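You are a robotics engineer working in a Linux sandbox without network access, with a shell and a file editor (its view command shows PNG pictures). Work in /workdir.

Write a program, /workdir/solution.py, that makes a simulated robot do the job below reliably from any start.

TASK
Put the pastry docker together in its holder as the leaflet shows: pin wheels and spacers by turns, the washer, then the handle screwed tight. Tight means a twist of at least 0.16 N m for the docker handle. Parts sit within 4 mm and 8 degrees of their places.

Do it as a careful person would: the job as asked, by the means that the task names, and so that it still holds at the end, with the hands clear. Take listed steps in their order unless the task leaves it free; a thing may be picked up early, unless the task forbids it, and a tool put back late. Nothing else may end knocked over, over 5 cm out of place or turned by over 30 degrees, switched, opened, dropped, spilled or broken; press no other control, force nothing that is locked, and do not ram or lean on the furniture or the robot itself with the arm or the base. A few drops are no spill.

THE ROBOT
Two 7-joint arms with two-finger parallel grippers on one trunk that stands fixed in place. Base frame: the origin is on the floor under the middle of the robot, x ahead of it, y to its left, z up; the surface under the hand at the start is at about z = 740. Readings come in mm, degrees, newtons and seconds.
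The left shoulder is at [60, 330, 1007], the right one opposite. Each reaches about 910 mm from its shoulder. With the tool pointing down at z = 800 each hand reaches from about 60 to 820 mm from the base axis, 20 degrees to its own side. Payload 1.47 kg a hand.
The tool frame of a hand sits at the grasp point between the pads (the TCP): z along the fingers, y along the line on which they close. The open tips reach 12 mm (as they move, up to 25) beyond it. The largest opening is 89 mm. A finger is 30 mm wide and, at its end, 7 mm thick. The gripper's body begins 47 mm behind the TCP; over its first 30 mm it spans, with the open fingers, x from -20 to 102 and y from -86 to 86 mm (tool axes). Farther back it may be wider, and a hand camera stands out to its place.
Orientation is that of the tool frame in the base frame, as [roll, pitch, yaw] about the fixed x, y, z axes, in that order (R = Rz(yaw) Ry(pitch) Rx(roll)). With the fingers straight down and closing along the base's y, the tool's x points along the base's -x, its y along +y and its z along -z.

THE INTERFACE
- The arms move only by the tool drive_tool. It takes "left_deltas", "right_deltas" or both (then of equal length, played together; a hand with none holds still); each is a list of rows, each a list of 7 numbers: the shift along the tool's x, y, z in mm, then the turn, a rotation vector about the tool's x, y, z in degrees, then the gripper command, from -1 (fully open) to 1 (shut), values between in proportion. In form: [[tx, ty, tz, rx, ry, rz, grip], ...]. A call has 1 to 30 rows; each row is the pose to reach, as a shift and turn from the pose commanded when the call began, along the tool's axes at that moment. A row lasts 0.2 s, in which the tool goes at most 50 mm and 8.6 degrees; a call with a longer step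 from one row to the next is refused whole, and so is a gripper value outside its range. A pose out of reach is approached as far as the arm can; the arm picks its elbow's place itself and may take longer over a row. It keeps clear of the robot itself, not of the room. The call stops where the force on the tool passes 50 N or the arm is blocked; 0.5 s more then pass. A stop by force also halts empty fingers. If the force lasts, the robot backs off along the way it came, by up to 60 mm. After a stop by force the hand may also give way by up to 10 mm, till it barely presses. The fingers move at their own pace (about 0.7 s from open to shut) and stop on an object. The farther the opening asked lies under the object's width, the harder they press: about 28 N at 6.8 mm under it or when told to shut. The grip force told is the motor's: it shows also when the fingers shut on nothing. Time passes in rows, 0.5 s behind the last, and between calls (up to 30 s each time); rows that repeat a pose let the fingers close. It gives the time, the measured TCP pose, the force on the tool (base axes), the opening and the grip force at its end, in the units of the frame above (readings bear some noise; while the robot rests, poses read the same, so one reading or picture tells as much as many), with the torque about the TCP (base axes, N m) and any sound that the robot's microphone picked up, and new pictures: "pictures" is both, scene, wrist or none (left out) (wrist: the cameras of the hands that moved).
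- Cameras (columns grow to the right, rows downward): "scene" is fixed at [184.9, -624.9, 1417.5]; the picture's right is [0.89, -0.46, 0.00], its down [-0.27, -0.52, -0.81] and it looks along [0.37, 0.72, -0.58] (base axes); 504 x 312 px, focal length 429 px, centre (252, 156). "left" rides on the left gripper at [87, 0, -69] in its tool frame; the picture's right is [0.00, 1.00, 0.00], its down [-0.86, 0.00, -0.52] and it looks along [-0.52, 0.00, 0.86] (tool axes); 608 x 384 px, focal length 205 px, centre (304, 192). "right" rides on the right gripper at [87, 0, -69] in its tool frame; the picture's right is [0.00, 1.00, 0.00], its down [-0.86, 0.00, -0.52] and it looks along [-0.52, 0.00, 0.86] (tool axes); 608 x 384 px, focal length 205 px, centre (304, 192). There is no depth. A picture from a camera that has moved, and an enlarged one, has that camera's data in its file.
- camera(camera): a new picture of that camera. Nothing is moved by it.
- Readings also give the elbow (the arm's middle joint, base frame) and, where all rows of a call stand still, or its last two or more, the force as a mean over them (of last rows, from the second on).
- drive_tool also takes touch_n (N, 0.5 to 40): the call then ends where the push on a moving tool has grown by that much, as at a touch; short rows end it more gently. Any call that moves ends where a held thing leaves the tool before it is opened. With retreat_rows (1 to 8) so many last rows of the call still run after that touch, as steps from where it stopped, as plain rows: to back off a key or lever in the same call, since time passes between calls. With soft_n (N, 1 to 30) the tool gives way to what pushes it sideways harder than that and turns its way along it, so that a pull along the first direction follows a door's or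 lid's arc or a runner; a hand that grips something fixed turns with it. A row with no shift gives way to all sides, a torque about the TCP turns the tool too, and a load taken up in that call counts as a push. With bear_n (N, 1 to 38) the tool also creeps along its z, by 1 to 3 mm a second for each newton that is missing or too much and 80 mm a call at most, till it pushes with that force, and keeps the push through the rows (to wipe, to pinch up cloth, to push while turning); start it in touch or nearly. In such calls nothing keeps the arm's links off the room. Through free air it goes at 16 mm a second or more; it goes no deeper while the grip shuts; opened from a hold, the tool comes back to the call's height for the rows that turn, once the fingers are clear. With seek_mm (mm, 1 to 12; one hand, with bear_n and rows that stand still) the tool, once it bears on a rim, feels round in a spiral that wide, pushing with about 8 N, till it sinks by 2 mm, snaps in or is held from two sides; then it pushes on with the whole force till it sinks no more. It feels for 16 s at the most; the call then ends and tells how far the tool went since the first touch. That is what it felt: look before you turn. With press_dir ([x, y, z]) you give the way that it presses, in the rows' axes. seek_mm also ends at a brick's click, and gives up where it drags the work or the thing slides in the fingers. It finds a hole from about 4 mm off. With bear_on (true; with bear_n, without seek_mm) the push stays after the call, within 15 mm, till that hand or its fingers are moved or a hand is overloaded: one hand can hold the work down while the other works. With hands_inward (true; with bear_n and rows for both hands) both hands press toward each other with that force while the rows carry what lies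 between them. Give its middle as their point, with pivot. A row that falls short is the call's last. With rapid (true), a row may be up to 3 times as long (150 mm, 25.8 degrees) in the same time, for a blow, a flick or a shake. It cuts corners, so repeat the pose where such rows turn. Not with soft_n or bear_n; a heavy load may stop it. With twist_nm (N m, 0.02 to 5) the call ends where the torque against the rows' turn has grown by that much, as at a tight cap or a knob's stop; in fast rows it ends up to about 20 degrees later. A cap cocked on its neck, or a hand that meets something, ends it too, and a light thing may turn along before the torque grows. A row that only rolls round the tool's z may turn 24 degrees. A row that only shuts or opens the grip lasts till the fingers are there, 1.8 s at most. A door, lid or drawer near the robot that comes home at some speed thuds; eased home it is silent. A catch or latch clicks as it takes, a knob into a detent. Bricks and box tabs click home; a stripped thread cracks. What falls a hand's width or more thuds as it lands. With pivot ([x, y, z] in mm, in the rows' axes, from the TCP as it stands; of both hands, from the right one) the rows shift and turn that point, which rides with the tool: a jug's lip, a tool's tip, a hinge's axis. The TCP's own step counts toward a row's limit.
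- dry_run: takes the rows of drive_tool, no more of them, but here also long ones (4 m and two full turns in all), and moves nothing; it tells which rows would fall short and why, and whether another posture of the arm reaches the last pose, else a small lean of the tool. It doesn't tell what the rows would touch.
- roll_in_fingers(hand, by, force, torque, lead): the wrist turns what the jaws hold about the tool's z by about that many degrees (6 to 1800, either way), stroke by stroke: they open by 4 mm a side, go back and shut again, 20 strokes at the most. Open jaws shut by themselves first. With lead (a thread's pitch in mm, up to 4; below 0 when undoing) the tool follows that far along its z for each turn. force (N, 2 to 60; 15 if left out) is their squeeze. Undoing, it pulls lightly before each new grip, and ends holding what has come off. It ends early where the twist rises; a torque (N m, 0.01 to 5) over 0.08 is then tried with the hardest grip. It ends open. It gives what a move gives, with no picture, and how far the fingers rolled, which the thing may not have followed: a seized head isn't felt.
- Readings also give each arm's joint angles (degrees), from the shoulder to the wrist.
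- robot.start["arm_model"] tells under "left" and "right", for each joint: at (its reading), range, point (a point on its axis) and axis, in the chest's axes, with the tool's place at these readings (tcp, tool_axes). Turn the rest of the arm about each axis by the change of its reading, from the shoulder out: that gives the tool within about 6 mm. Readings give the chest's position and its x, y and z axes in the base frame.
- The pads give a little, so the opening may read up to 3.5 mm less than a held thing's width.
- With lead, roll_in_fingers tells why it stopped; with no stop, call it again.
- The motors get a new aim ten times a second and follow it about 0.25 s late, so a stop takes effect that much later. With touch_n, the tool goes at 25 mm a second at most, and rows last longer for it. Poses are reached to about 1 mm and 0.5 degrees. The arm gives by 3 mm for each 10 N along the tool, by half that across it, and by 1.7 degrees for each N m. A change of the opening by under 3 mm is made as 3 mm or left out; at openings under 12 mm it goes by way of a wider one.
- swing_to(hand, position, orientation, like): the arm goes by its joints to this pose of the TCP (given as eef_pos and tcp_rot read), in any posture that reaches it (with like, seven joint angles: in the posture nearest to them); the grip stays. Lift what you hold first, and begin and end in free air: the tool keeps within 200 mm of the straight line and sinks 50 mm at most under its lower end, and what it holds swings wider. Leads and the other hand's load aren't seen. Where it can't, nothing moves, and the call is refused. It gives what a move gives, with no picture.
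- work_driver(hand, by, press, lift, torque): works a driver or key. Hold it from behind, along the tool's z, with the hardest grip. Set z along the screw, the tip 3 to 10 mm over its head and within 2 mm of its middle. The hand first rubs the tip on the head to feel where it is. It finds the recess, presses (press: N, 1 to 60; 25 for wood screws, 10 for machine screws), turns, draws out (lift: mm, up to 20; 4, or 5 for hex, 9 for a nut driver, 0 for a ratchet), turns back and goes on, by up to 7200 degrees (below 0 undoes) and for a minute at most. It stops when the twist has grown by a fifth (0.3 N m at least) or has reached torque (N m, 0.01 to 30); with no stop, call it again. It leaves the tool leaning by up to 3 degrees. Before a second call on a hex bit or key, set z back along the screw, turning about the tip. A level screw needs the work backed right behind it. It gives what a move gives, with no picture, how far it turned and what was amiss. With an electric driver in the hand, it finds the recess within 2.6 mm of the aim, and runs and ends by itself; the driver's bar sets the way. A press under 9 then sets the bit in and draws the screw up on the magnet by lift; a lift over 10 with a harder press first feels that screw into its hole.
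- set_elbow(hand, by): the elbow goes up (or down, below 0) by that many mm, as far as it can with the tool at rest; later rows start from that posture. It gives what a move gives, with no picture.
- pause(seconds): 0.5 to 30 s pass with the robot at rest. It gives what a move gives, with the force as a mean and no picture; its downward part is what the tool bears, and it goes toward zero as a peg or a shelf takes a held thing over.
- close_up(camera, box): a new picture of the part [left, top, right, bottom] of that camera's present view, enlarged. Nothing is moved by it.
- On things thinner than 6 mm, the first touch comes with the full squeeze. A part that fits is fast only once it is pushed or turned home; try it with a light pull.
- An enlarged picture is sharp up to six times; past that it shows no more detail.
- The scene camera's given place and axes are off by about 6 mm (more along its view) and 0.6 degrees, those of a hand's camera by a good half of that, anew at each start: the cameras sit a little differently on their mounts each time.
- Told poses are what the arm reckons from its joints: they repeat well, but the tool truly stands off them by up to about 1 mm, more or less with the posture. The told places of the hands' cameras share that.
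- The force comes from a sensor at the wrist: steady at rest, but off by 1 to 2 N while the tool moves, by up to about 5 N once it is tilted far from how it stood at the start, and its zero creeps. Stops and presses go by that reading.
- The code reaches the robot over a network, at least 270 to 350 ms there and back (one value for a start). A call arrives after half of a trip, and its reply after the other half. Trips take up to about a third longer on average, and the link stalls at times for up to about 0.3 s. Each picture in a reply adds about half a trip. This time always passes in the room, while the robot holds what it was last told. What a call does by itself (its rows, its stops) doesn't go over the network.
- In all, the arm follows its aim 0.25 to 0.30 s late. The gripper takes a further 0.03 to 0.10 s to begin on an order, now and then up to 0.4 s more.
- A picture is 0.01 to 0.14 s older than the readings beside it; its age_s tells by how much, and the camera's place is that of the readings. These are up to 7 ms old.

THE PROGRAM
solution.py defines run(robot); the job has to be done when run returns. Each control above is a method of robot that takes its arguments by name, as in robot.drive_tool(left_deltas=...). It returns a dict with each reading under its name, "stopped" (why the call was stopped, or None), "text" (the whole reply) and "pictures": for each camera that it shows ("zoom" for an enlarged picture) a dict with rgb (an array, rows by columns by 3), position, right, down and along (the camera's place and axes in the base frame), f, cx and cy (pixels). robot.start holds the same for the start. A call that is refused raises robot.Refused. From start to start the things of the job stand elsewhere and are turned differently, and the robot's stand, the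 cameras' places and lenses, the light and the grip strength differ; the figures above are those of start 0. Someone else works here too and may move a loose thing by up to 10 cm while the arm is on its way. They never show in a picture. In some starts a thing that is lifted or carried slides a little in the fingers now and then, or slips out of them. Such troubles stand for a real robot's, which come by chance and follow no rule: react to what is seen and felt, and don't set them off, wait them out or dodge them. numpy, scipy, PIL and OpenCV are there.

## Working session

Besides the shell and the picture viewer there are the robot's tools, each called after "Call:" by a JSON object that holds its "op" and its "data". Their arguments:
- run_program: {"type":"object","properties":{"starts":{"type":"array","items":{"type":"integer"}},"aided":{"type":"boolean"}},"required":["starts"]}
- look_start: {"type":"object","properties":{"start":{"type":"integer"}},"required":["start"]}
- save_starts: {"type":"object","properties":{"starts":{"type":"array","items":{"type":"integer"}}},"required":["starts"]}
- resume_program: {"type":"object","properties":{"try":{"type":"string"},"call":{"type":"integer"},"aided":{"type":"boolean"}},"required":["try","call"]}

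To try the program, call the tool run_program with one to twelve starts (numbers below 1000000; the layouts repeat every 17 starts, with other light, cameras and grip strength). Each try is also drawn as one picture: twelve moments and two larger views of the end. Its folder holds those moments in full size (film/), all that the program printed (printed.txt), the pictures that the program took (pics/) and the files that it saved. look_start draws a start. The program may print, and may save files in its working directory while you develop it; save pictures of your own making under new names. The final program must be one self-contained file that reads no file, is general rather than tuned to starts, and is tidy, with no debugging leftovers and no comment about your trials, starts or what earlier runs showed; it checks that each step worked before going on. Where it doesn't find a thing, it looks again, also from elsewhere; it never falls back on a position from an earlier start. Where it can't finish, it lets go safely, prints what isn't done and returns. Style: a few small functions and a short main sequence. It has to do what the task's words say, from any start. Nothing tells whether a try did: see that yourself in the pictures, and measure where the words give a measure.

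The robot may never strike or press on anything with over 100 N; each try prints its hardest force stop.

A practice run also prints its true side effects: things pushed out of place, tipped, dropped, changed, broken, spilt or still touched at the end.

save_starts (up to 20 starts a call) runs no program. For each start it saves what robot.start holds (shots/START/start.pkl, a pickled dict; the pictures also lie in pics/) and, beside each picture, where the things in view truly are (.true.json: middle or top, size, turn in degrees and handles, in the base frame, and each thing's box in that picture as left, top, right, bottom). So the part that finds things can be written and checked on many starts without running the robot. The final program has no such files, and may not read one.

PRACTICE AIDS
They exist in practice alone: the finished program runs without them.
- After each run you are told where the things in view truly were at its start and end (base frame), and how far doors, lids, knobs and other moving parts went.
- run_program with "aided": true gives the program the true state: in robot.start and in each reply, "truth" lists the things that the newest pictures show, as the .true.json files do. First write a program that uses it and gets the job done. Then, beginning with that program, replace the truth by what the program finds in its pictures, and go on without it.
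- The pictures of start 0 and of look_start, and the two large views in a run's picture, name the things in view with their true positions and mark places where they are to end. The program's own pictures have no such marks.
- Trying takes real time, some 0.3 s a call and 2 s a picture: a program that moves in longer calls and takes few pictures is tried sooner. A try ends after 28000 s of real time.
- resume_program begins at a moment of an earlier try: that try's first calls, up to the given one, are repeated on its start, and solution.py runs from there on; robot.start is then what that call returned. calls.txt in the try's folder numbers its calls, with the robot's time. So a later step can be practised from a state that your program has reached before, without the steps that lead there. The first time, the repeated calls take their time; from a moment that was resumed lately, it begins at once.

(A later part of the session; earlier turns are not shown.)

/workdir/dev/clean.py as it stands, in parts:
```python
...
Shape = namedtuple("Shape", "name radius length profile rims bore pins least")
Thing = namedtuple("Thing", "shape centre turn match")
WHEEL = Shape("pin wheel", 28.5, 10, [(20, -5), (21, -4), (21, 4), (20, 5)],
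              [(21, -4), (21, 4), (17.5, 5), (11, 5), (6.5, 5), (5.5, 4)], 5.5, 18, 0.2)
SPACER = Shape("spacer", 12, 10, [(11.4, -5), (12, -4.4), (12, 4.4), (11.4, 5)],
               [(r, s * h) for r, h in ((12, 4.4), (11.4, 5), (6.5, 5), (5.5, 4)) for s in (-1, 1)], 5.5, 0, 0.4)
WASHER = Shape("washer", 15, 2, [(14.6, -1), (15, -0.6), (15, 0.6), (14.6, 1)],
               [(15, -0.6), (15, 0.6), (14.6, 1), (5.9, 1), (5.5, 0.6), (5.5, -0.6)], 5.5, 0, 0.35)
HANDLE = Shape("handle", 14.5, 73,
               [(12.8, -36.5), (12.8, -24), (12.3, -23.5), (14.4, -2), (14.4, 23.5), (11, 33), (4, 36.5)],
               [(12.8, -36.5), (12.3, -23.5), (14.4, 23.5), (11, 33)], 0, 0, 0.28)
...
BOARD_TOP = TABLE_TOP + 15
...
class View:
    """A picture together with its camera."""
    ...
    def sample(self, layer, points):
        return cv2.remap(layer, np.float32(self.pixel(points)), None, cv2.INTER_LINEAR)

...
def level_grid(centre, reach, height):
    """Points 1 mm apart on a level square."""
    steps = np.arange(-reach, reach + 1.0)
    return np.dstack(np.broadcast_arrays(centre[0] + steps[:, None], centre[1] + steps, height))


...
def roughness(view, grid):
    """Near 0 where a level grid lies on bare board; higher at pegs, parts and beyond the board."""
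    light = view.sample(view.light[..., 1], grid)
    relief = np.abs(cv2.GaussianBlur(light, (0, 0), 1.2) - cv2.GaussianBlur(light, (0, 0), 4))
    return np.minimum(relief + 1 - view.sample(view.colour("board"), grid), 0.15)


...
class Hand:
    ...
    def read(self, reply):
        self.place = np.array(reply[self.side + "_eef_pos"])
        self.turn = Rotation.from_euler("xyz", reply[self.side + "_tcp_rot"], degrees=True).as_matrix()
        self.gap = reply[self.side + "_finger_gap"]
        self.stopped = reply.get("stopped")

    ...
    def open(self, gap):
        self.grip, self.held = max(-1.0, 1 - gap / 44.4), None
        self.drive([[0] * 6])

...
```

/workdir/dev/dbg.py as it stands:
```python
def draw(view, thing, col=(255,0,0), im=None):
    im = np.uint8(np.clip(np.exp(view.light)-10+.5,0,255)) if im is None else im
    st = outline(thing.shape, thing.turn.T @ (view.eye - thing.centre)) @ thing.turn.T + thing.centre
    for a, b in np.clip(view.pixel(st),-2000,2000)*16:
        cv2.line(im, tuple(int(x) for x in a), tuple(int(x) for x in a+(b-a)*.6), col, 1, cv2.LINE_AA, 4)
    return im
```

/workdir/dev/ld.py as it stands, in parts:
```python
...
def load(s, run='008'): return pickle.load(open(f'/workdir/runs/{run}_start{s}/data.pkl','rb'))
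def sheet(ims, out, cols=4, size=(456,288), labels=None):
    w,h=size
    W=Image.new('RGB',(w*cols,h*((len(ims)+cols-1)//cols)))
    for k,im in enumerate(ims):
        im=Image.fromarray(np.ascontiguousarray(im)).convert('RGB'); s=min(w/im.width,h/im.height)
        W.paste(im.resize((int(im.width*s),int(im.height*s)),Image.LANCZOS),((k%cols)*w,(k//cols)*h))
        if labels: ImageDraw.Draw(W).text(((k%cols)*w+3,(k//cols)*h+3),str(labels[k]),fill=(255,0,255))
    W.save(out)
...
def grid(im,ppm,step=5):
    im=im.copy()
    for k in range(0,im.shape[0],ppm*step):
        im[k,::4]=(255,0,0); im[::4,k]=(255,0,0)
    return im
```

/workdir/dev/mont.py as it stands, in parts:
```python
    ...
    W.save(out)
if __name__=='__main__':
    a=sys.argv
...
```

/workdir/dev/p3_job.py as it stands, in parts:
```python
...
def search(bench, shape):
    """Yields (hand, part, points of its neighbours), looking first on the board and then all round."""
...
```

```bash
cd /workdir && cut -c1-190 runs/009_start24/printed.txt | head -150
```

```text
[8 18s]   calibrate left True [-3.9  0.5  5. ]
[11 23s]   calibrate right True [-4.1  0.1  4.7]
[14 26s]   axle True axle [639.8 -67.5 932. ] tilt 0.5 az 118 match 0.69 err [-0.2  2.5 88. ] truetilt 0
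[17 28s]   recognise pin wheel [635.8  44.5 766. ] -> pin wheel [636.1  46.3 768. ] tilt 0.5 az 137 match 0.48 err [1.1 1.3 1. ] truetilt 0
[18 28s]   recognise handle [ 641.1 -103.7  766. ] -> handle [ 639.9 -101.7  781.8] tilt 25.7 az 92 match 0.31 err [-18.1 202.3  13.8] truetilt 89
[18 28s]   plan left (90, 16, 0)
[24 44s]   take True [635.8  49.9 780.1] gap 56.0 pin wheel [635.6  46.3 767.7] tilt 0.4 az 159 match 0.45 err [0.6 1.3 0.7] truetilt 0
[25 45s]   pick True gap 56.0
[28 50s]   inspect True gap 56.0 pin wheel [640.3 -83.2 955.5] tilt 0.7 az -165 match 0.46 err [ 0.3  0.8 -0.5] truetilt 0 [-0.4  0.6 14.1]
[29 50s]   axle True axle [640.5 -69.4 932. ] tilt 0.3 az -169 match 0.58 err [ 0.5  0.6 88. ] truetilt 0
[32 60s]   put_on True [639.9 -65.9 893.6]
[36 64s]   on_axle True pin wheel [640.7 -68.1 833.3] tilt 0.7 az 147 match 0.45 err [0.7 1.9 1.3] truetilt 0
[37 68s] RING 1 pin wheel cpu 8
[40 70s]   recognise spacer [ 553.5 -178.4  766. ] -> spacer [ 554.3 -179.1  765.7] tilt 1.3 az -15 match 0.63 err [-0.7  0.9  1.7] truetilt 0
[41 70s]   recognise handle [ 660.3 -306.1  766. ] -> handle [ 657.4 -302.7  767.5] tilt 91.6 az -55 match 0.61 err [-0.6  1.3 -0.5] truetilt 89
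[42 70s]   recognise handle [639.3 -35.1 766. ] -> None
[42 70s]   plan right (270, 0, 0)
[48 86s]   take True [ 553.7 -179.3  781.7] gap 24.0 spacer [ 554.5 -179.   764.6] tilt 1.1 az -70 match 0.78 err [-0.5  1.   0.6] truetilt 0
[49 88s]   pick True gap 24.0
[52 92s]   inspect True gap 24.0 spacer [640.2 -62.  956.1] tilt 0.7 az 30 match 0.77 err [-0.8  1.   0.1] truetilt 1 [-0.5  0.  17.7]
[53 92s]   axle True axle [639.4 -69.2 932. ] tilt 0.1 az -28 match 0.67 err [-0.6  0.8 88. ] truetilt 0
[56 101s]   put_on True [638.9 -68.8 894.4]
[60 106s]   on_axle True spacer [639.3 -68.9 842.5] tilt 0.6 az -116 match 0.60 err [-0.7  1.1  0.5] truetilt 0
[61 110s] RING 2 spacer cpu 14
[64 111s]   recognise pin wheel [726.4  43.8 766. ] -> pin wheel [725.3  46.6 769.8] tilt 0.4 az 174 match 0.48 err [0.3 1.6 2.8] truetilt 0
[65 111s]   recognise handle [ 640.3 -100.4  766. ] -> handle [643.9 -63.9 808.4] tilt 44.1 az 88 match 0.37 err [-14.1 240.1  40.4] truetilt 89
[66 111s]   recognise handle [862.3 155.6 766. ] -> handle [906.2 117.5 757.2] tilt 118.0 az -14 match 0.36 err [248.2 421.5 -10.8] truetilt 89
[66 111s]   plan left (120, 16, 0)
[72 130s]   take True [723.4  49.  779.9] gap 56.4 pin wheel [725.   46.3 767.2] tilt 0.3 az -165 match 0.44 err [-0.   1.3  0.2] truetilt 0
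[73 131s]   pick True gap 56.4
[76 136s]   inspect True gap 56.4 pin wheel [640.7 -86.5 954.6] tilt 0.3 az 176 match 0.45 err [ 0.7  0.5 -0.4] truetilt 0 [ 0.5  0.8 14.4]
[77 136s]   axle True axle [640.7 -69.3 932. ] tilt 0.4 az -178 match 0.62 err [ 0.7  0.7 88. ] truetilt 0
[80 145s]   put_on True [640.6 -65.5 894.5]
[84 150s]   on_axle True pin wheel [640.4 -69.1 852.3] tilt 0.6 az 101 match 0.42 err [0.4 0.9 0.3] truetilt 0
[85 153s] RING 3 pin wheel cpu 21
[88 154s]   recognise spacer [ 623.7 -178.3  766. ] -> spacer [ 623.9 -178.4  764.1] tilt 0.4 az -137 match 0.67 err [-1.1  1.6  0.1] truetilt 0
[89 154s]   recognise handle [ 660.9 -307.4  766. ] -> handle [ 657.4 -302.9  767.7] tilt 91.4 az -55 match 0.61 err [-0.6  1.1 -0.3] truetilt 89
[90 154s]   recognise handle [638.9 -35.4 766. ] -> handle [641.2 -34.  767.6] tilt 39.5 az -88 match 0.36 err [-16.8 270.   -0.4] truetilt 89
[90 154s]   plan right (270, 0, 0)
[96 170s]   take True [ 624.1 -179.   781.5] gap 24.0 spacer [ 624.3 -178.9  764.9] tilt 1.0 az -101 match 0.78 err [-0.7  1.1  0.9] truetilt 0
[97 172s]   pick True gap 24.0
[100 176s]   inspect True gap 24.0 spacer [641.  -62.6 954.8] tilt 0.2 az 97 match 0.78 err [-1.   1.4 -0.2] truetilt 1 [ 0.3 -0.3 17.9]
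[101 176s]   axle True axle [639.3 -69.  932. ] tilt 0.2 az 10 match 0.58 err [-0.7  1.  88. ] truetilt 0
[104 185s]   put_on True [638.7 -69.1 893.4]
[108 190s]   on_axle True spacer [639.6 -69.3 863. ] tilt 0.4 az -79 match 0.58 err [-0.4  0.7  1. ] truetilt 0
[109 193s] RING 4 spacer cpu 27
[112 194s]   recognise pin wheel [727.3 145.  766. ] -> pin wheel [728.9 143.7 760.3] tilt 2.9 az 149 match 0.45 err [ 3.9 -1.3 -6.7] truetilt 0
[113 194s]   recognise handle [861.9 155.7 766. ] -> handle [868.3 131.7 799.6] tilt 119.3 az -14 match 0.36 err [210.3 435.7  31.6] truetilt 89
[114 194s]   recognise handle [837.9 -26.3 766. ] -> handle [837.9  -6.4 769.9] tilt 129.7 az -47 match 0.33 err [179.9 297.6   1.9] truetilt 89
[114 194s]   plan left (105, 16, 0)
[120 212s]   take True [724.5 149.3 780.1] gap 54.8 pin wheel [725.6 146.1 767.1] tilt 0.4 az -177 match 0.45 err [0.6 1.1 0.1] truetilt 0
[121 214s]   pick True gap 54.8
[124 218s]   inspect True gap 54.8 pin wheel [640.2 -85.  955.6] tilt 0.4 az -164 match 0.45 err [ 0.2 -0.  -0.4] truetilt 0 [ 0.1  0.8 14.4]
[125 218s]   axle True axle [640.8 -69.3 932. ] tilt 0.4 az 142 match 0.58 err [ 0.8  0.7 88. ] truetilt 0
[128 228s]   put_on True [639.6 -65.6 893.6]
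[132 232s]   on_axle True pin wheel [640.1 -68.7 872.5] tilt 0.5 az 146 match 0.42 err [0.1 1.3 0.5] truetilt 0
[133 235s] RING 5 pin wheel cpu 34
[136 237s]   recognise spacer [ 553.8 -243.3  766. ] -> spacer [ 554.2 -244.   765.7] tilt 0.3 az -72 match 0.66 err [-0.8  1.   1.7] truetilt 0
[137 237s]   recognise handle [ 661.2 -308.   766. ] -> handle [ 657.3 -302.9  768. ] tilt 91.8 az -55 match 0.62 err [-0.7  1.1  0. ] truetilt 89
[137 237s]   plan right (270, 0, 0)
[143 251s]   take True [ 554.7 -242.9  781.6] gap 24.0 spacer [ 554.8 -243.9  764.6] tilt 0.8 az -82 match 0.79 err [-0.2  1.1  0.6] truetilt 0
[144 253s]   pick True gap 24.0
[147 257s]   inspect True gap 24.0 spacer [640.  -62.5 955.5] tilt 0.6 az 8 match 0.80 err [-1.   0.5  0.5] truetilt 1 [ 0.1  0.6 16.8]
[148 257s]   axle True axle [639.5 -69.1 932. ] tilt 0.3 az -27 match 0.54 err [-0.5  0.9 88. ] truetilt 0
[151 266s]     drive_tool right [640.5, -68.1, 902.4] gap 24.0 ['stopped in row 16 (right hand): the force on the tool changed by as much as was asked; the commanded pose now ']
[151 266s]   put_on True [640.5 -68.1 902.4]
[155 270s]   on_axle True spacer [640.  -69.1 882.3] tilt 0.6 az -101 match 0.58 err [-0.   0.9  0.3] truetilt 0
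[156 273s] RING 6 spacer cpu 39
[159 274s]   recognise pin wheel [636.5 144.9 766. ] -> pin wheel [636.6 145.7 768.6] tilt 0.4 az 56 match 0.53 err [1.6 0.7 1.6] truetilt 0
[159 274s]   plan left (90, 16, 0)
[165 288s]   take True [636.3 149.5 780.4] gap 54.8 pin wheel [635.8 146.1 767.3] tilt 0.5 az 150 match 0.47 err [0.8 1.1 0.3] truetilt 0
[166 290s]   pick True gap 54.8
[169 295s]   inspect True gap 54.8 pin wheel [639.3 -85.8 955.9] tilt 0.5 az 148 match 0.45 err [ 0.3  0.2 -1.1] truetilt 0 [-0.1  0.7 13.9]
[170 295s]   axle True axle [640.8 -69.3 932. ] tilt 0.7 az 152 match 0.54 err [ 0.8  0.7 88. ] truetilt 0
[173 304s]     drive_tool left [640.8, -65.7, 904.8] gap 54.8 ['stopped in row 15 (left hand): the force on the tool changed by as much as was asked; the commanded pose now l']
[173 304s]   put_on True [640.8 -65.7 904.8]
[177 309s]   on_axle True pin wheel [641.  -68.4 892.6] tilt 0.4 az 163 match 0.43 err [-0.   1.6  0.6] truetilt 0
[178 312s] RING 7 pin wheel cpu 43
[181 313s]   recognise spacer [ 623.8 -244.3  766. ] -> spacer [ 624.1 -242.8  761.3] tilt 5.1 az 111 match 0.64 err [-0.9  2.2 -2.7] truetilt 0
[182 313s]   recognise handle [ 661.1 -307.8  766. ] -> handle [ 657.6 -302.9  767.8] tilt 91.3 az -55 match 0.62 err [-0.4  1.1 -0.2] truetilt 89
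[182 313s]   plan right (270, 0, 0)
[188 328s]   take True [ 625.2 -243.1  781.8] gap 24.0 spacer [ 624.6 -244.   764.7] tilt 0.6 az -73 match 0.78 err [-0.4  1.   0.7] truetilt 0
[189 330s]   pick True gap 24.0
[192 334s]   inspect True gap 24.0 spacer [640.5 -61.7 956. ] tilt 0.4 az -139 match 0.80 err [-0.5  1.3  0. ] truetilt 1 [-0.2 -0.1 18.7]
[193 334s]   axle True axle [639.5 -69.2 932. ] tilt 0.3 az -136 match 0.49 err [-0.5  0.8 88. ] truetilt 0
[196 343s]     drive_tool right [640.0, -68.1, 922.1] gap 24.0 ['stopped in row 13 (right hand): the force on the tool changed by as much as was asked; the commanded pose now ']
[196 343s]   put_on True [640.  -68.1 922.1]
[200 348s]   on_axle True spacer [639.2 -68.9 902. ] tilt 0.6 az -95 match 0.61 err [-0.8  1.1  1. ] truetilt 0
[201 350s] RING 8 spacer cpu 47
[204 352s]   recognise pin wheel [553.5  95.8 766. ] -> pin wheel [554.1  96.7 768.1] tilt 0.4 az 118 match 0.50 err [2.1 1.7 1.1] truetilt 0
[204 352s]   plan left (90, 16, 0)
[210 367s]   take True [553.1 100.  780.4] gap 56.8 pin wheel [552.8  96.2 767.2] tilt 0.5 az 151 match 0.45 err [0.8 1.2 0.2] truetilt 0
[211 368s]   pick True gap 56.8
[214 373s]   inspect True gap 56.8 pin wheel [640.9 -85.7 955.3] tilt 0.2 az 122 match 0.45 err [ 0.9  0.3 -0.7] truetilt 0 [-0.6  0.7 13.4]
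[215 373s]   axle True axle [641.1 -69.4 932. ] tilt 0.7 az -32 match 0.58 err [ 1.1  0.6 88. ] truetilt 0
[218 382s]     drive_tool left [640.5, -65.5, 924.6] gap 56.8 ['stopped in row 10 (left hand): the force on the tool changed by as much as was asked; the commanded pose now l']
[218 382s]   put_on True [640.5 -65.5 924.6]
[222 387s]   on_axle True pin wheel [640.3 -69.1 911.4] tilt 0.6 az 139 match 0.40 err [0.3 1.9 0.4] truetilt 0
[223 390s] RING 9 pin wheel cpu 52
[226 391s]   recognise washer [ 704.1 -180.4  766. ] -> washer [ 704.4 -177.2  762.2] tilt 0.8 az 148 match 0.75 err [-0.6  2.8 -1.8] truetilt 0
[227 391s]   recognise handle [ 874.4 -127.2  766. ] -> handle [ 840.6 -151.6  799.3] tilt 35.8 az -138 match 0.68 err [182.6 152.4  31.3] truetilt 89
[228 391s]   recognise handle [ 660.4 -307.2  766. ] -> handle [ 657.1 -302.7  768.4] tilt 91.4 az -55 match 0.64 err [-0.9  1.3  0.4] truetilt 89
[229 391s]   recognise handle [639.4 -35.2 766. ] -> handle [642.2 -50.3 780.6] tilt 41.1 az -87 match 0.30 err [-15.8 253.7  12.6] truetilt 89
[229 391s]   plan right (270, 0, 0)
[235 410s]   take True [ 704.7 -178.1  781.4] gap 29.6 washer [ 704.4 -178.3  763.6] tilt 0.3 az 86 match 0.80 err [-0.6  1.7 -0.4] truetilt 0
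[236 412s]   pick True gap 29.6
[239 416s]   inspect True gap 29.6 washer [640.8 -61.2 951.5] tilt 1.1 az -88 match 0.83 err [-0.2  0.8 -0.5] truetilt 0 [ 0.6 -0.2 17.3]
[240 416s]   axle True axle [639.6 -69.4 932. ] tilt 0.9 az -34 match 0.42 err [-0.4  0.6 88. ] truetilt 0
[243 423s]     drive_tool right [639.7, -68.2, 941.2] gap 29.6 ['stopped in row 6 (right hand): the force on the tool changed by as much as was asked; the commanded pose now l']
[243 423s]   put_on True [639.7 -68.2 941.2]
[247 427s]   on_axle True washer [639.7 -68.7 917.6] tilt 1.5 az -97 match 0.56 err [-0.3  1.3  0.6] truetilt 0
[248 430s] RING 10 washer cpu 58
[253 433s]   recognise handle [ 661.6 -307.4  766. ] -> handle [ 657.5 -302.8  768. ] tilt 91.3 az -55 match 0.62 err [-0.5  1.2  0. ] truetilt 89
[253 433s]   plan right (np.float64(-55.388099424989626), 0, 0)
[260 450s]   take True [ 658.9 -303.2  782.6] gap 27.2 handle [ 658.5 -303.5  769.3] tilt 88.5 az -56 match 0.63 err [0.5 0.5 1.3] truetilt 89
[261 452s]   pick True gap 27.2
[262 452s]   inspect True gap 27.2 handle [ 658.5 -303.3  793.8] tilt 88.8 az -55 match 0.59 err [0.5 0.7 0.8] truetilt 89 [ 0.3 -0.4 13.5]
[265 457s]   spot [ -41. -224. -177.]
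[266 457s]   inspect True gap 27.2 handle [ 619.9 -198.5  961.7] tilt 88.9 az -89 match 0.53 err [-0.1  0.5 -0.3] truetilt 88 [-0.7 -0.2 14.2]
[269 463s]   inspect True gap 27.2 handle [ 598.  -293.8  792.6] tilt 89.8 az -90 match 0.58 err [-0.   0.2  0.6] truetilt 90 [ 0.1  0.2 13.2]
[271 469s]     drive_tool right [598.9, -293.8, 782.6] gap 27.2 ['stopped in row 12 (right hand): the force on the tool changed by as much as was asked; the commanded pose now ']
[273 472s]   set_down [ 598.8 -295.4  842.9]
[279 480s]   recognise handle [ 597.6 -298.4  766. ] -> handle [ 598.1 -292.7  767.4] tilt 89.8 az -90 match 0.63 err [-0.9  1.3 -0.6] truetilt 89
[279 480s]   plan right (np.float64(89.89333809755108), -50, 0)
[287 503s]   take True [ 599.7 -311.1  784.5] gap 27.6 handle [ 599.4 -292.3  769.1] tilt 88.3 az -90 match 0.68 err [0.4 1.7 1.1] truetilt 89
[288 505s]   pick True gap 27.6
[289 505s]   inspect True gap 27.6 handle [ 600.2 -292.4  793.6] tilt 90.4 az -89 match 0.50 err [0.2 1.6 0.6] truetilt 89 [ 0.4  0.6 24.6]
[293 516s]   spot [ 128. -175. -177.]
[294 516s]   inspect True gap 27.6 handle [ 620.  -198.8  949.1] tilt 44.0 az 91 match 0.52 err [-0.   2.2  0.1] truetilt 39 [-0.9 -0.4 25.8]
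[295 520s]     drive_tool right [757.2, -259.1, 974.7] gap 27.6 ['right hand out of reach, approached as far as the arm can: row 7 (row 7: the arm is stretched; short by 11.0 m']
[295 520s]     SHORT right [ 767.4 -263.   975. ] [ 757.2 -259.1  974.7] turn off 3.0
[297 522s]   inspect True gap 27.6 handle [ 767.7 -243.3  813.8] tilt 1.4 az 99 match 0.49 err [-0.3  2.7  0.8] truetilt 5 [-1.6  0.2 26.3]
[299 528s]     drive_tool right [767.9, -262.7, 810.7] gap 27.6 ['stopped in row 11 (right hand): the force on the tool changed by as much as was asked; the commanded pose now ']
[301 531s]   set_down [ 765.7 -305.3  850.9]
[304 537s]     drive_tool right [765.9, -305.6, 851.8] gap 88.8 ['right hand out of reach, approached as far as the arm can: row 1 (row 1: the arm is stretched; short by 32.0 m']
[304 537s]     SHORT right [ 765.7 -305.3  975. ] [ 765.9 -305.6  851.8] turn off None
[308 540s]   recognise handle [905.6 -61.4 766. ] -> handle [907.2 -51.4 766.8] tilt 115.6 az -38 match 0.33 err [139.2 190.6 -24.2] truetilt 0
[308 540s]   plan left None
[308 540s]   plan right None
[309 540s]   recognise handle [911.6 114.6 766. ] -> None
[310 540s]   recognise handle [862.6 155.6 766. ] -> handle [907.9 116.7 755.2] tilt 117.7 az -14 match 0.37 err [139.9 358.7 -35.8] truetilt 0
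[310 540s]   plan left None
[310 540s]   plan right None
[311 548s]     drive_tool right [763.8, -305.5, 893.0] gap 88.8 ['right hand out of reach, approached as far as the arm can: row 2 (row 2: the arm is stretched; short by 21.0 m']
[311 548s]     SHORT right [ 765.9 -305.6  975. ] [ 763.8 -305.5  893. ] turn off None
[313 548s]   recognise handle [ 770.6 -109.4  766. ] -> handle [ 810.2 -114.3  750.3] tilt 107.2 az 82 match 0.51 err [ 42.2 127.7 -40.7] truetilt 0
[313 548s]   plan right None
[313 548s]   plan left None
[314 548s]   recognise handle [876.6 -76.4 766. ] -> handle [887.6 -45.3 754.6] tilt 90.5 az 62 match 0.59 err [119.6 196.7 -36.4] truetilt 0
[314 548s]   plan right None
```

```bash
cd /workdir && cat > dev/stats.py <<'EOF'
import sys,re,glob,numpy as np
from collections import defaultdict
S=defaultdict(list)
for f in sorted(sum([glob.glob(f'/workdir/runs/{r}_start*/printed.txt') for r in sys.argv[1:]],[])):
    for l in open(f):
        m=re.search(r'\]\s+(recognise|take|inspect|axle|on_axle) (.*?)(pin wheel|spacer|washer|handle|axle) \[([^\]]*)\] tilt ([\d.]+) az \S+ match ([\d.-]+) (?:err \[([^\]]*)\] truetilt (\d+))?',l)
        if m:
            e=np.array(m[7].split(),float) if m[7] else np.zeros(3)
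            if m[1]=='axle': e[2]=0
            ok=np.linalg.norm(e)<12
            S[m[1],m[3],ok].append([float(m[6]),*e,float(m[5])-float(m[8] or m[5])])
np.set_printoptions(precision=2,suppress=True,linewidth=200)
for k in sorted(S):
    a=np.array(S[k]); print('%-34s n=%3d match min %.2f med %.2f max %.2f'%(k,len(a),a[:,0].min(),np.median(a[:,0]),a[:,0].max()),'mean',a[:,1:].mean(0),'maxabs',np.abs(a[:,1:]).max(0))
EOF
python dev/stats.py 009; grep -hE "SHORT|TAMP|REFUSED|False|left the|calibrate|spot" runs/009_start*/printed.txt | cut -c1-170 | head -70
```

```text
('axle', 'axle', np.True_)         n= 94 match min 0.39 med 0.61 max 0.75 mean [0.04 0.13 0.   0.56] maxabs [1.5 4.4 0.  1.6]
('inspect', 'handle', np.True_)    n= 45 match min 0.43 med 0.54 max 0.67 mean [0.02 0.22 0.4  0.38] maxabs [2.  2.7 1.9 5. ]
('inspect', 'pin wheel', np.True_) n= 40 match min 0.37 med 0.43 max 0.47 mean [0.15 0.65 0.19 0.31] maxabs [1.  1.9 2.1 1.3]
('inspect', 'spacer', np.True_)    n= 32 match min 0.66 med 0.78 max 0.82 mean [-0.12  0.06 -0.02 -0.19] maxabs [1.  1.6 1.3 1.3]
('inspect', 'washer', np.True_)    n=  8 match min 0.82 med 0.83 max 0.86 mean [ 0.    0.34 -0.39  0.69] maxabs [0.4 0.9 0.9 1.1]
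('on_axle', 'handle', np.True_)    n=  6 match min 0.65 med 0.68 max 0.70 mean [-0.03 -0.48  0.27  0.48] maxabs [1.  1.  1.1 0.6]
('on_axle', 'pin wheel', np.True_) n= 40 match min 0.38 med 0.42 max 0.47 mean [0.11 1.45 0.98 0.55] maxabs [1.7 3.5 2.9 1.2]
('on_axle', 'spacer', np.True_)    n= 32 match min 0.48 med 0.55 max 0.61 mean [-0.06 -0.2   0.13  0.63] maxabs [1.2 1.6 2.  1.4]
('on_axle', 'washer', np.True_)    n=  8 match min 0.56 med 0.62 max 0.65 mean [-0.16  0.24  0.43  0.71] maxabs [0.6 1.3 2.2 1.5]
('recognise', 'handle', np.False_) n=102 match min 0.28 med 0.36 max 0.82 mean [ 71.37 219.28  -1.52  38.94] maxabs [310.  435.7  40.7 128.1]
('recognise', 'handle', np.True_)  n= 83 match min 0.57 med 0.67 max 0.76 mean [ 0.1  -0.82  1.64  0.75] maxabs [2.8 3.3 4.9 4.9]
('recognise', 'pin wheel', np.True_) n= 40 match min 0.40 med 0.52 max 0.58 mean [0.12 0.97 1.12 0.92] maxabs [3.9 3.  9.  4.8]
('recognise', 'spacer', np.False_) n=  4 match min 0.60 med 0.62 max 0.66 mean [ -0.82   6.25 -15.23  54.12] maxabs [  1.5   6.8  17.7 161.7]
('recognise', 'spacer', np.True_)  n= 31 match min 0.56 med 0.62 max 0.67 mean [ 0.13 -0.44  0.3   1.6 ] maxabs [2.4 2.3 3.3 5.3]
('recognise', 'washer', np.True_)  n=  8 match min 0.63 med 0.74 max 0.76 mean [ 0.77  1.23 -2.33  1.12] maxabs [2.8 3.6 5.6 2.1]
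('take', 'handle', np.False_)      n=  1 match min 0.68 med 0.68 max 0.68 mean [128.4 151.9  -9.8  32.8] maxabs [128.4 151.9   9.8  32.8]
('take', 'handle', np.True_)       n= 17 match min 0.60 med 0.66 max 0.70 mean [ 0.22 -0.31  1.14  0.06] maxabs [1.9 1.9 2.5 0.7]
('take', 'pin wheel', np.True_)    n= 40 match min 0.43 med 0.49 max 0.53 mean [0.08 1.05 0.96 0.4 ] maxabs [1.2 2.1 1.9 0.9]
('take', 'spacer', np.True_)       n= 32 match min 0.59 med 0.76 max 0.80 mean [-0.09 -0.61  0.79  0.75] maxabs [1.2 1.6 2.  1.5]
('take', 'washer', np.True_)       n=  8 match min 0.66 med 0.77 max 0.80 mean [ 0.15 -0.12  0.41  0.89] maxabs [1.2 1.7 1.2 1.2]
[8 14s]   calibrate left True [-1.4 -1.4  1.1]
[11 18s]   calibrate right True [-0.  -1.   5.1]
[262 432s]   spot [ -22. -225. -177.]
[290 486s]   spot [ -81. -225. -177.]
[8 18s]   calibrate left True [ 7.3 -0.9 -3.4]
[11 22s]   calibrate right True [4.8 1.9 5.2]
[181 314s]   pick False gap 36.3
[273 467s]   spot [ -20. -225. -177.]
[8 17s]   calibrate left True [ 2.1  0.7 -1.2]
[11 21s]   calibrate right True [3.9 1.  1. ]
[267 430s]   spot [ -14. -224. -177.]
[8 17s]   calibrate left True [-2.  -0.9 -1.2]
[11 21s]   calibrate right True [ 2.8  2.  -1.8]
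[185 305s]   pick False gap 35.6
[196 318s]   pick False gap 35.6
[287 459s]   spot [ -20. -225. -177.]
[317 523s]   spot [ -79. -225. -177.]
[8 18s]   calibrate left True [ 7.5 -1.1 -2.9]
[11 22s]   calibrate right True [-0.6 -0.5 -2.1]
[262 421s]   spot [ -20. -226. -177.]
[8 18s]   calibrate left True [-3.9  0.5  5. ]
[11 23s]   calibrate right True [-4.1  0.1  4.7]
[265 457s]   spot [ -41. -224. -177.]
[293 516s]   spot [ 128. -175. -177.]
[295 520s]     SHORT right [ 767.4 -263.   975. ] [ 757.2 -259.1  974.7] turn off 3.0
[304 537s]     SHORT right [ 765.7 -305.3  975. ] [ 765.9 -305.6  851.8] turn off None
[311 548s]     SHORT right [ 765.9 -305.6  975. ] [ 763.8 -305.5  893. ] turn off None
[319 559s]     SHORT right [ 763.8 -305.5  975. ] [ 763.3 -305.3  910.6] turn off None
[325 568s]     SHORT right [ 763.3 -305.3  975. ] [ 761.6 -304.5  920.8] turn off None
[332 578s]     SHORT right [ 761.6 -304.5  975. ] [ 760.  -304.7  929.8] turn off None
[340 590s]     SHORT right [ 760.  -304.7  975. ] [ 758.7 -303.8  940.5] turn off None
[343 596s]   pick False gap 40.8
[346 604s]     SHORT right [ 758.7 -303.8  975. ] [ 757.7 -303.1  952.7] turn off None
[351 610s]     SHORT right [ 757.7 -303.1  975. ] [ 756.6 -303.3  963.2] turn off None
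[363 636s]   pick False gap 41.6
[387 682s]   pick False gap 41.2
[411 728s]   pick False gap 40.8
[438 775s]   pick False gap 41.2
[463 823s]   pick False gap 40.8
[8 18s]   calibrate left True [ 2.2 -2.6 -0.1]
[11 23s]   calibrate right True [-1.7  1.5  3.6]
[8 18s]   calibrate left True [-0.6  0.8 -1.9]
[11 22s]   calibrate right True [-6.8  3.   5.5]
[265 444s]   spot [ -20. -224. -177.]
[293 496s]   spot [ 130. -200. -177.]
[325 546s]   pick False gap 41.2
[345 583s]   pick False gap 41.6
[370 627s]   pick False gap 41.2
[397 672s]   pick False gap 41.2
[445 750s]   pick False gap 41.2
[467 789s]   take False [830.8  21.1 800.3] gap 0.0 handle [847.4  34.9 781.2] tilt 32.8 az -117 match 0.68 err [128.4 151.9  -9.8] truetilt 0
[469 793s]   pick False gap 40.4
```

```bash
cd /workdir && cat > dev/dv.py <<'EOF'
import sys,pickle,glob,time; sys.path.insert(0,'/workdir/dev')
from ld import sheet
from clean import *
exec(open('/workdir/dev/dbg.py').read())
np.set_printoptions(precision=1,suppress=True,linewidth=220)
SHAPES={s.name:s for s in (WHEEL,SPACER,WASHER,HANDLE)}
def get(f):
    d=pickle.load(open(f,'rb')); rgb=cv2.imdecode(d['jpg'],1)
    v=View(dict(rgb=rgb,position=d['eye'],right=d['axes'][0],down=d['axes'][1],along=d['axes'][2],f=d['f'],cx=d['middle'][0]+.5,cy=d['middle'][1]+.5),0,d['green'])
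    d['rgb']=rgb; d['view']=v
    if d['thing']:
        t=d['thing']; d['thing']=Thing(SHAPES.get(t[0][0]) or Shape(*t[0]),*t[1:])
    return d
def pic(f):
    d=get(f); return draw(d['view'],d['thing']) if d['thing'] else d['rgb']
if __name__=='__main__':
    F=sys.argv[2:]; c=int(sys.argv[1])
    sheet([pic(f) for f in F],'/workdir/v/m.png',c,(1824//c,1152//c) if c>2 else (608,384),[f.split('runs/')[-1].replace('/dbg','').replace('.pkl','') for f in F])
EOF
grep -E "recognise spacer" runs/009_start*/printed.txt | awk '{print}' | grep -E "err \[.*(-1[0-9]\.)" | cut -c1-220
cat > dev/t12.py <<'EOF'
from dv import *
ims=[]
for f in sorted(glob.glob('/workdir/runs/009_start*/dbg/*spot.pkl'))[:]:
    d=get(f); v=d['view']; liked=d['tip']+[-20,-200,0]; grid=level_grid(liked,150,BOARD_TOP+4)
    r=roughness(v,grid)
    im=np.dstack([np.uint8(np.clip(r/0.15,0,1)*255)]*3); o=v.sample(d['rgb'],grid)
    p=d['spot']-grid[0,0]; cv2.circle(o,(int(p[1]),int(p[0])),8,(255,0,0),2)
    ims.append(np.hstack([o,im]))
sheet(ims,'/workdir/v/m.png',3,(602,301))
EOF
cd dev && python t12.py
```

```text
runs/009_start17/printed.txt:[178 294s]   recognise spacer [ 575.1 -194.8  766. ] -> spacer [ 573.9 -189.1  750.6] tilt 19.0 az -72 match 0.61 err [ -1.1   5.9 -13.4] truetilt 0
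runs/009_start19/printed.txt:[177 306s]   recognise spacer [ 625.5 -194.9  766. ] -> spacer [ 625.5 -188.8  749.7] tilt 161.7 az 91 match 0.63 err [  0.5   6.2 -14.3] truetilt 0
runs/009_start22/printed.txt:[181 298s]   recognise spacer [ 574.1 -195.6  766. ] -> spacer [ 573.8 -188.2  746.3] tilt 17.1 az -85 match 0.60 err [ -1.2   6.8 -17.7] truetilt 0
runs/009_start22/printed.txt:[192 312s]   recognise spacer [ 574.1 -195.6  766. ] -> spacer [ 573.5 -188.9  748.5] tilt 18.7 az -75 match 0.66 err [ -1.5   6.1 -15.5] truetilt 0
```

View /workdir/v/m.png

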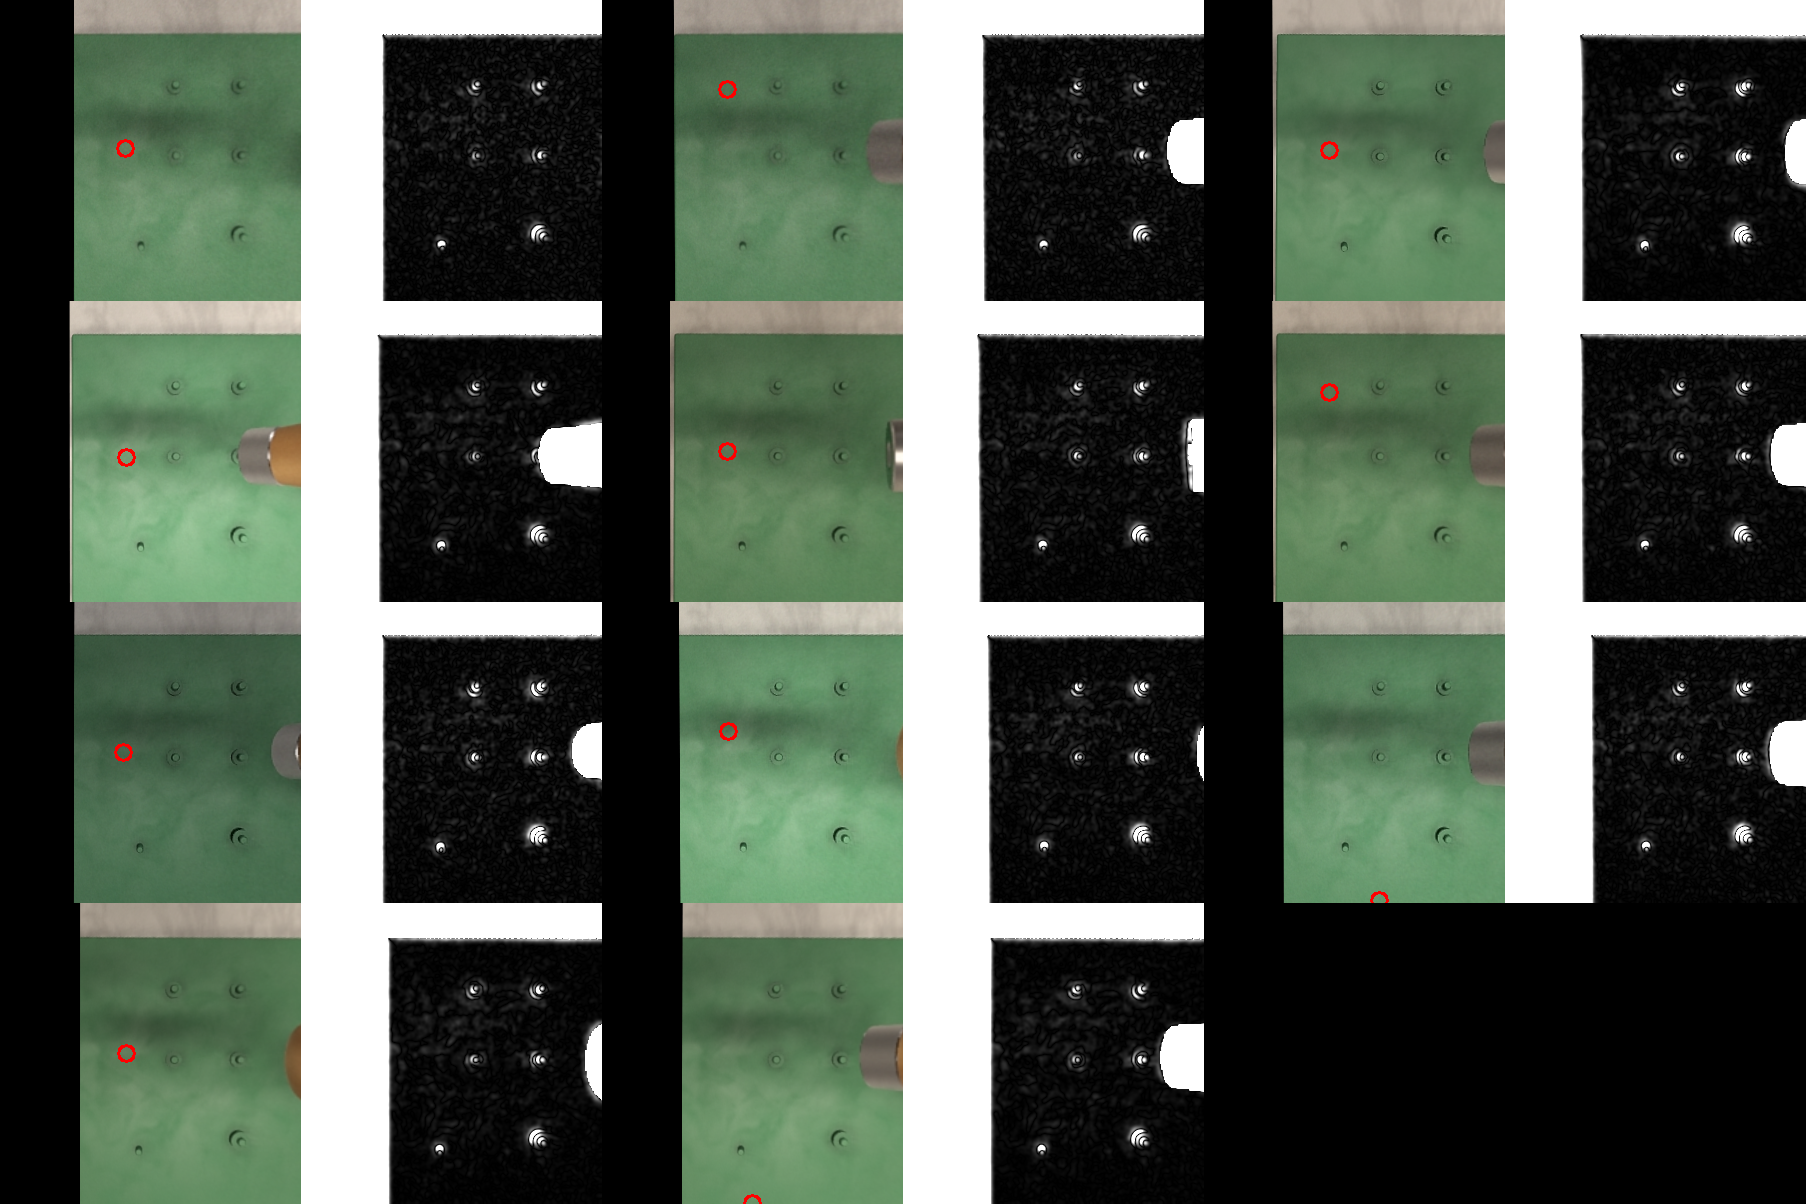

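```bash
cd /workdir && python dev/dv.py 4 runs/009_start17/dbg/178_rec.pkl runs/009_start22/dbg/181_rec.pkl runs/009_start24/dbg/112_rec.pkl runs/009_start24/dbg/227_rec.pkl runs/009_start24/dbg/314_rec.pkl runs/009_start24/dbg/018_rec.pkl runs/009_start24/dbg/291_held.pkl runs/009_start24/dbg/297_held.pkl runs/009_start23/dbg/285_held.pkl runs/009_start23/dbg/288_held.pkl runs/009_start24/dbg/240_axle.pkl runs/009_start23/dbg/289_axle.pkl runs/009_start24/dbg/222_seat.pkl runs/009_start24/dbg/247_seat.pkl runs/009_start23/dbg/298_seat.pkl runs/009_start24/dbg/215_axle.pkl 2>&1 | tail -1 || true; ls runs/009_start24/dbg | sed -n 60,90p
```

```text
FileNotFoundError: [Errno 2] No such file or directory: 'runs/009_start24/dbg/291_held.pkl'
182_rec.pkl
188_pre.pkl
192_held.pkl
193_axle.pkl
200_seat.pkl
203_look_left.pkl
204_rec.pkl
210_pre.pkl
214_held.pkl
215_axle.pkl
222_seat.pkl
225_look_right.pkl
226_rec.pkl
227_rec.pkl
228_rec.pkl
229_rec.pkl
235_pre.pkl
239_held.pkl
240_axle.pkl
247_seat.pkl
250_look_left.pkl
252_look_right.pkl
253_rec.pkl
260_pre.pkl
262_held.pkl
265_spot.pkl
266_held.pkl
269_held.pkl
275_look_left.pkl
278_look_right.pkl
279_rec.pkl
```

```bash
cd /workdir && python dev/dv.py 4 runs/009_start17/dbg/178_rec.pkl runs/009_start22/dbg/181_rec.pkl runs/009_start24/dbg/112_rec.pkl runs/009_start24/dbg/227_rec.pkl runs/009_start24/dbg/314_rec.pkl runs/009_start24/dbg/018_rec.pkl runs/009_start24/dbg/294_held.pkl runs/009_start24/dbg/297_held.pkl runs/009_start23/dbg/285_held.pkl runs/009_start23/dbg/288_held.pkl runs/009_start24/dbg/240_axle.pkl runs/009_start23/dbg/289_axle.pkl runs/009_start24/dbg/222_seat.pkl runs/009_start24/dbg/247_seat.pkl runs/009_start23/dbg/298_seat.pkl runs/009_start24/dbg/215_axle.pkl
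```

```text
(no output)
```

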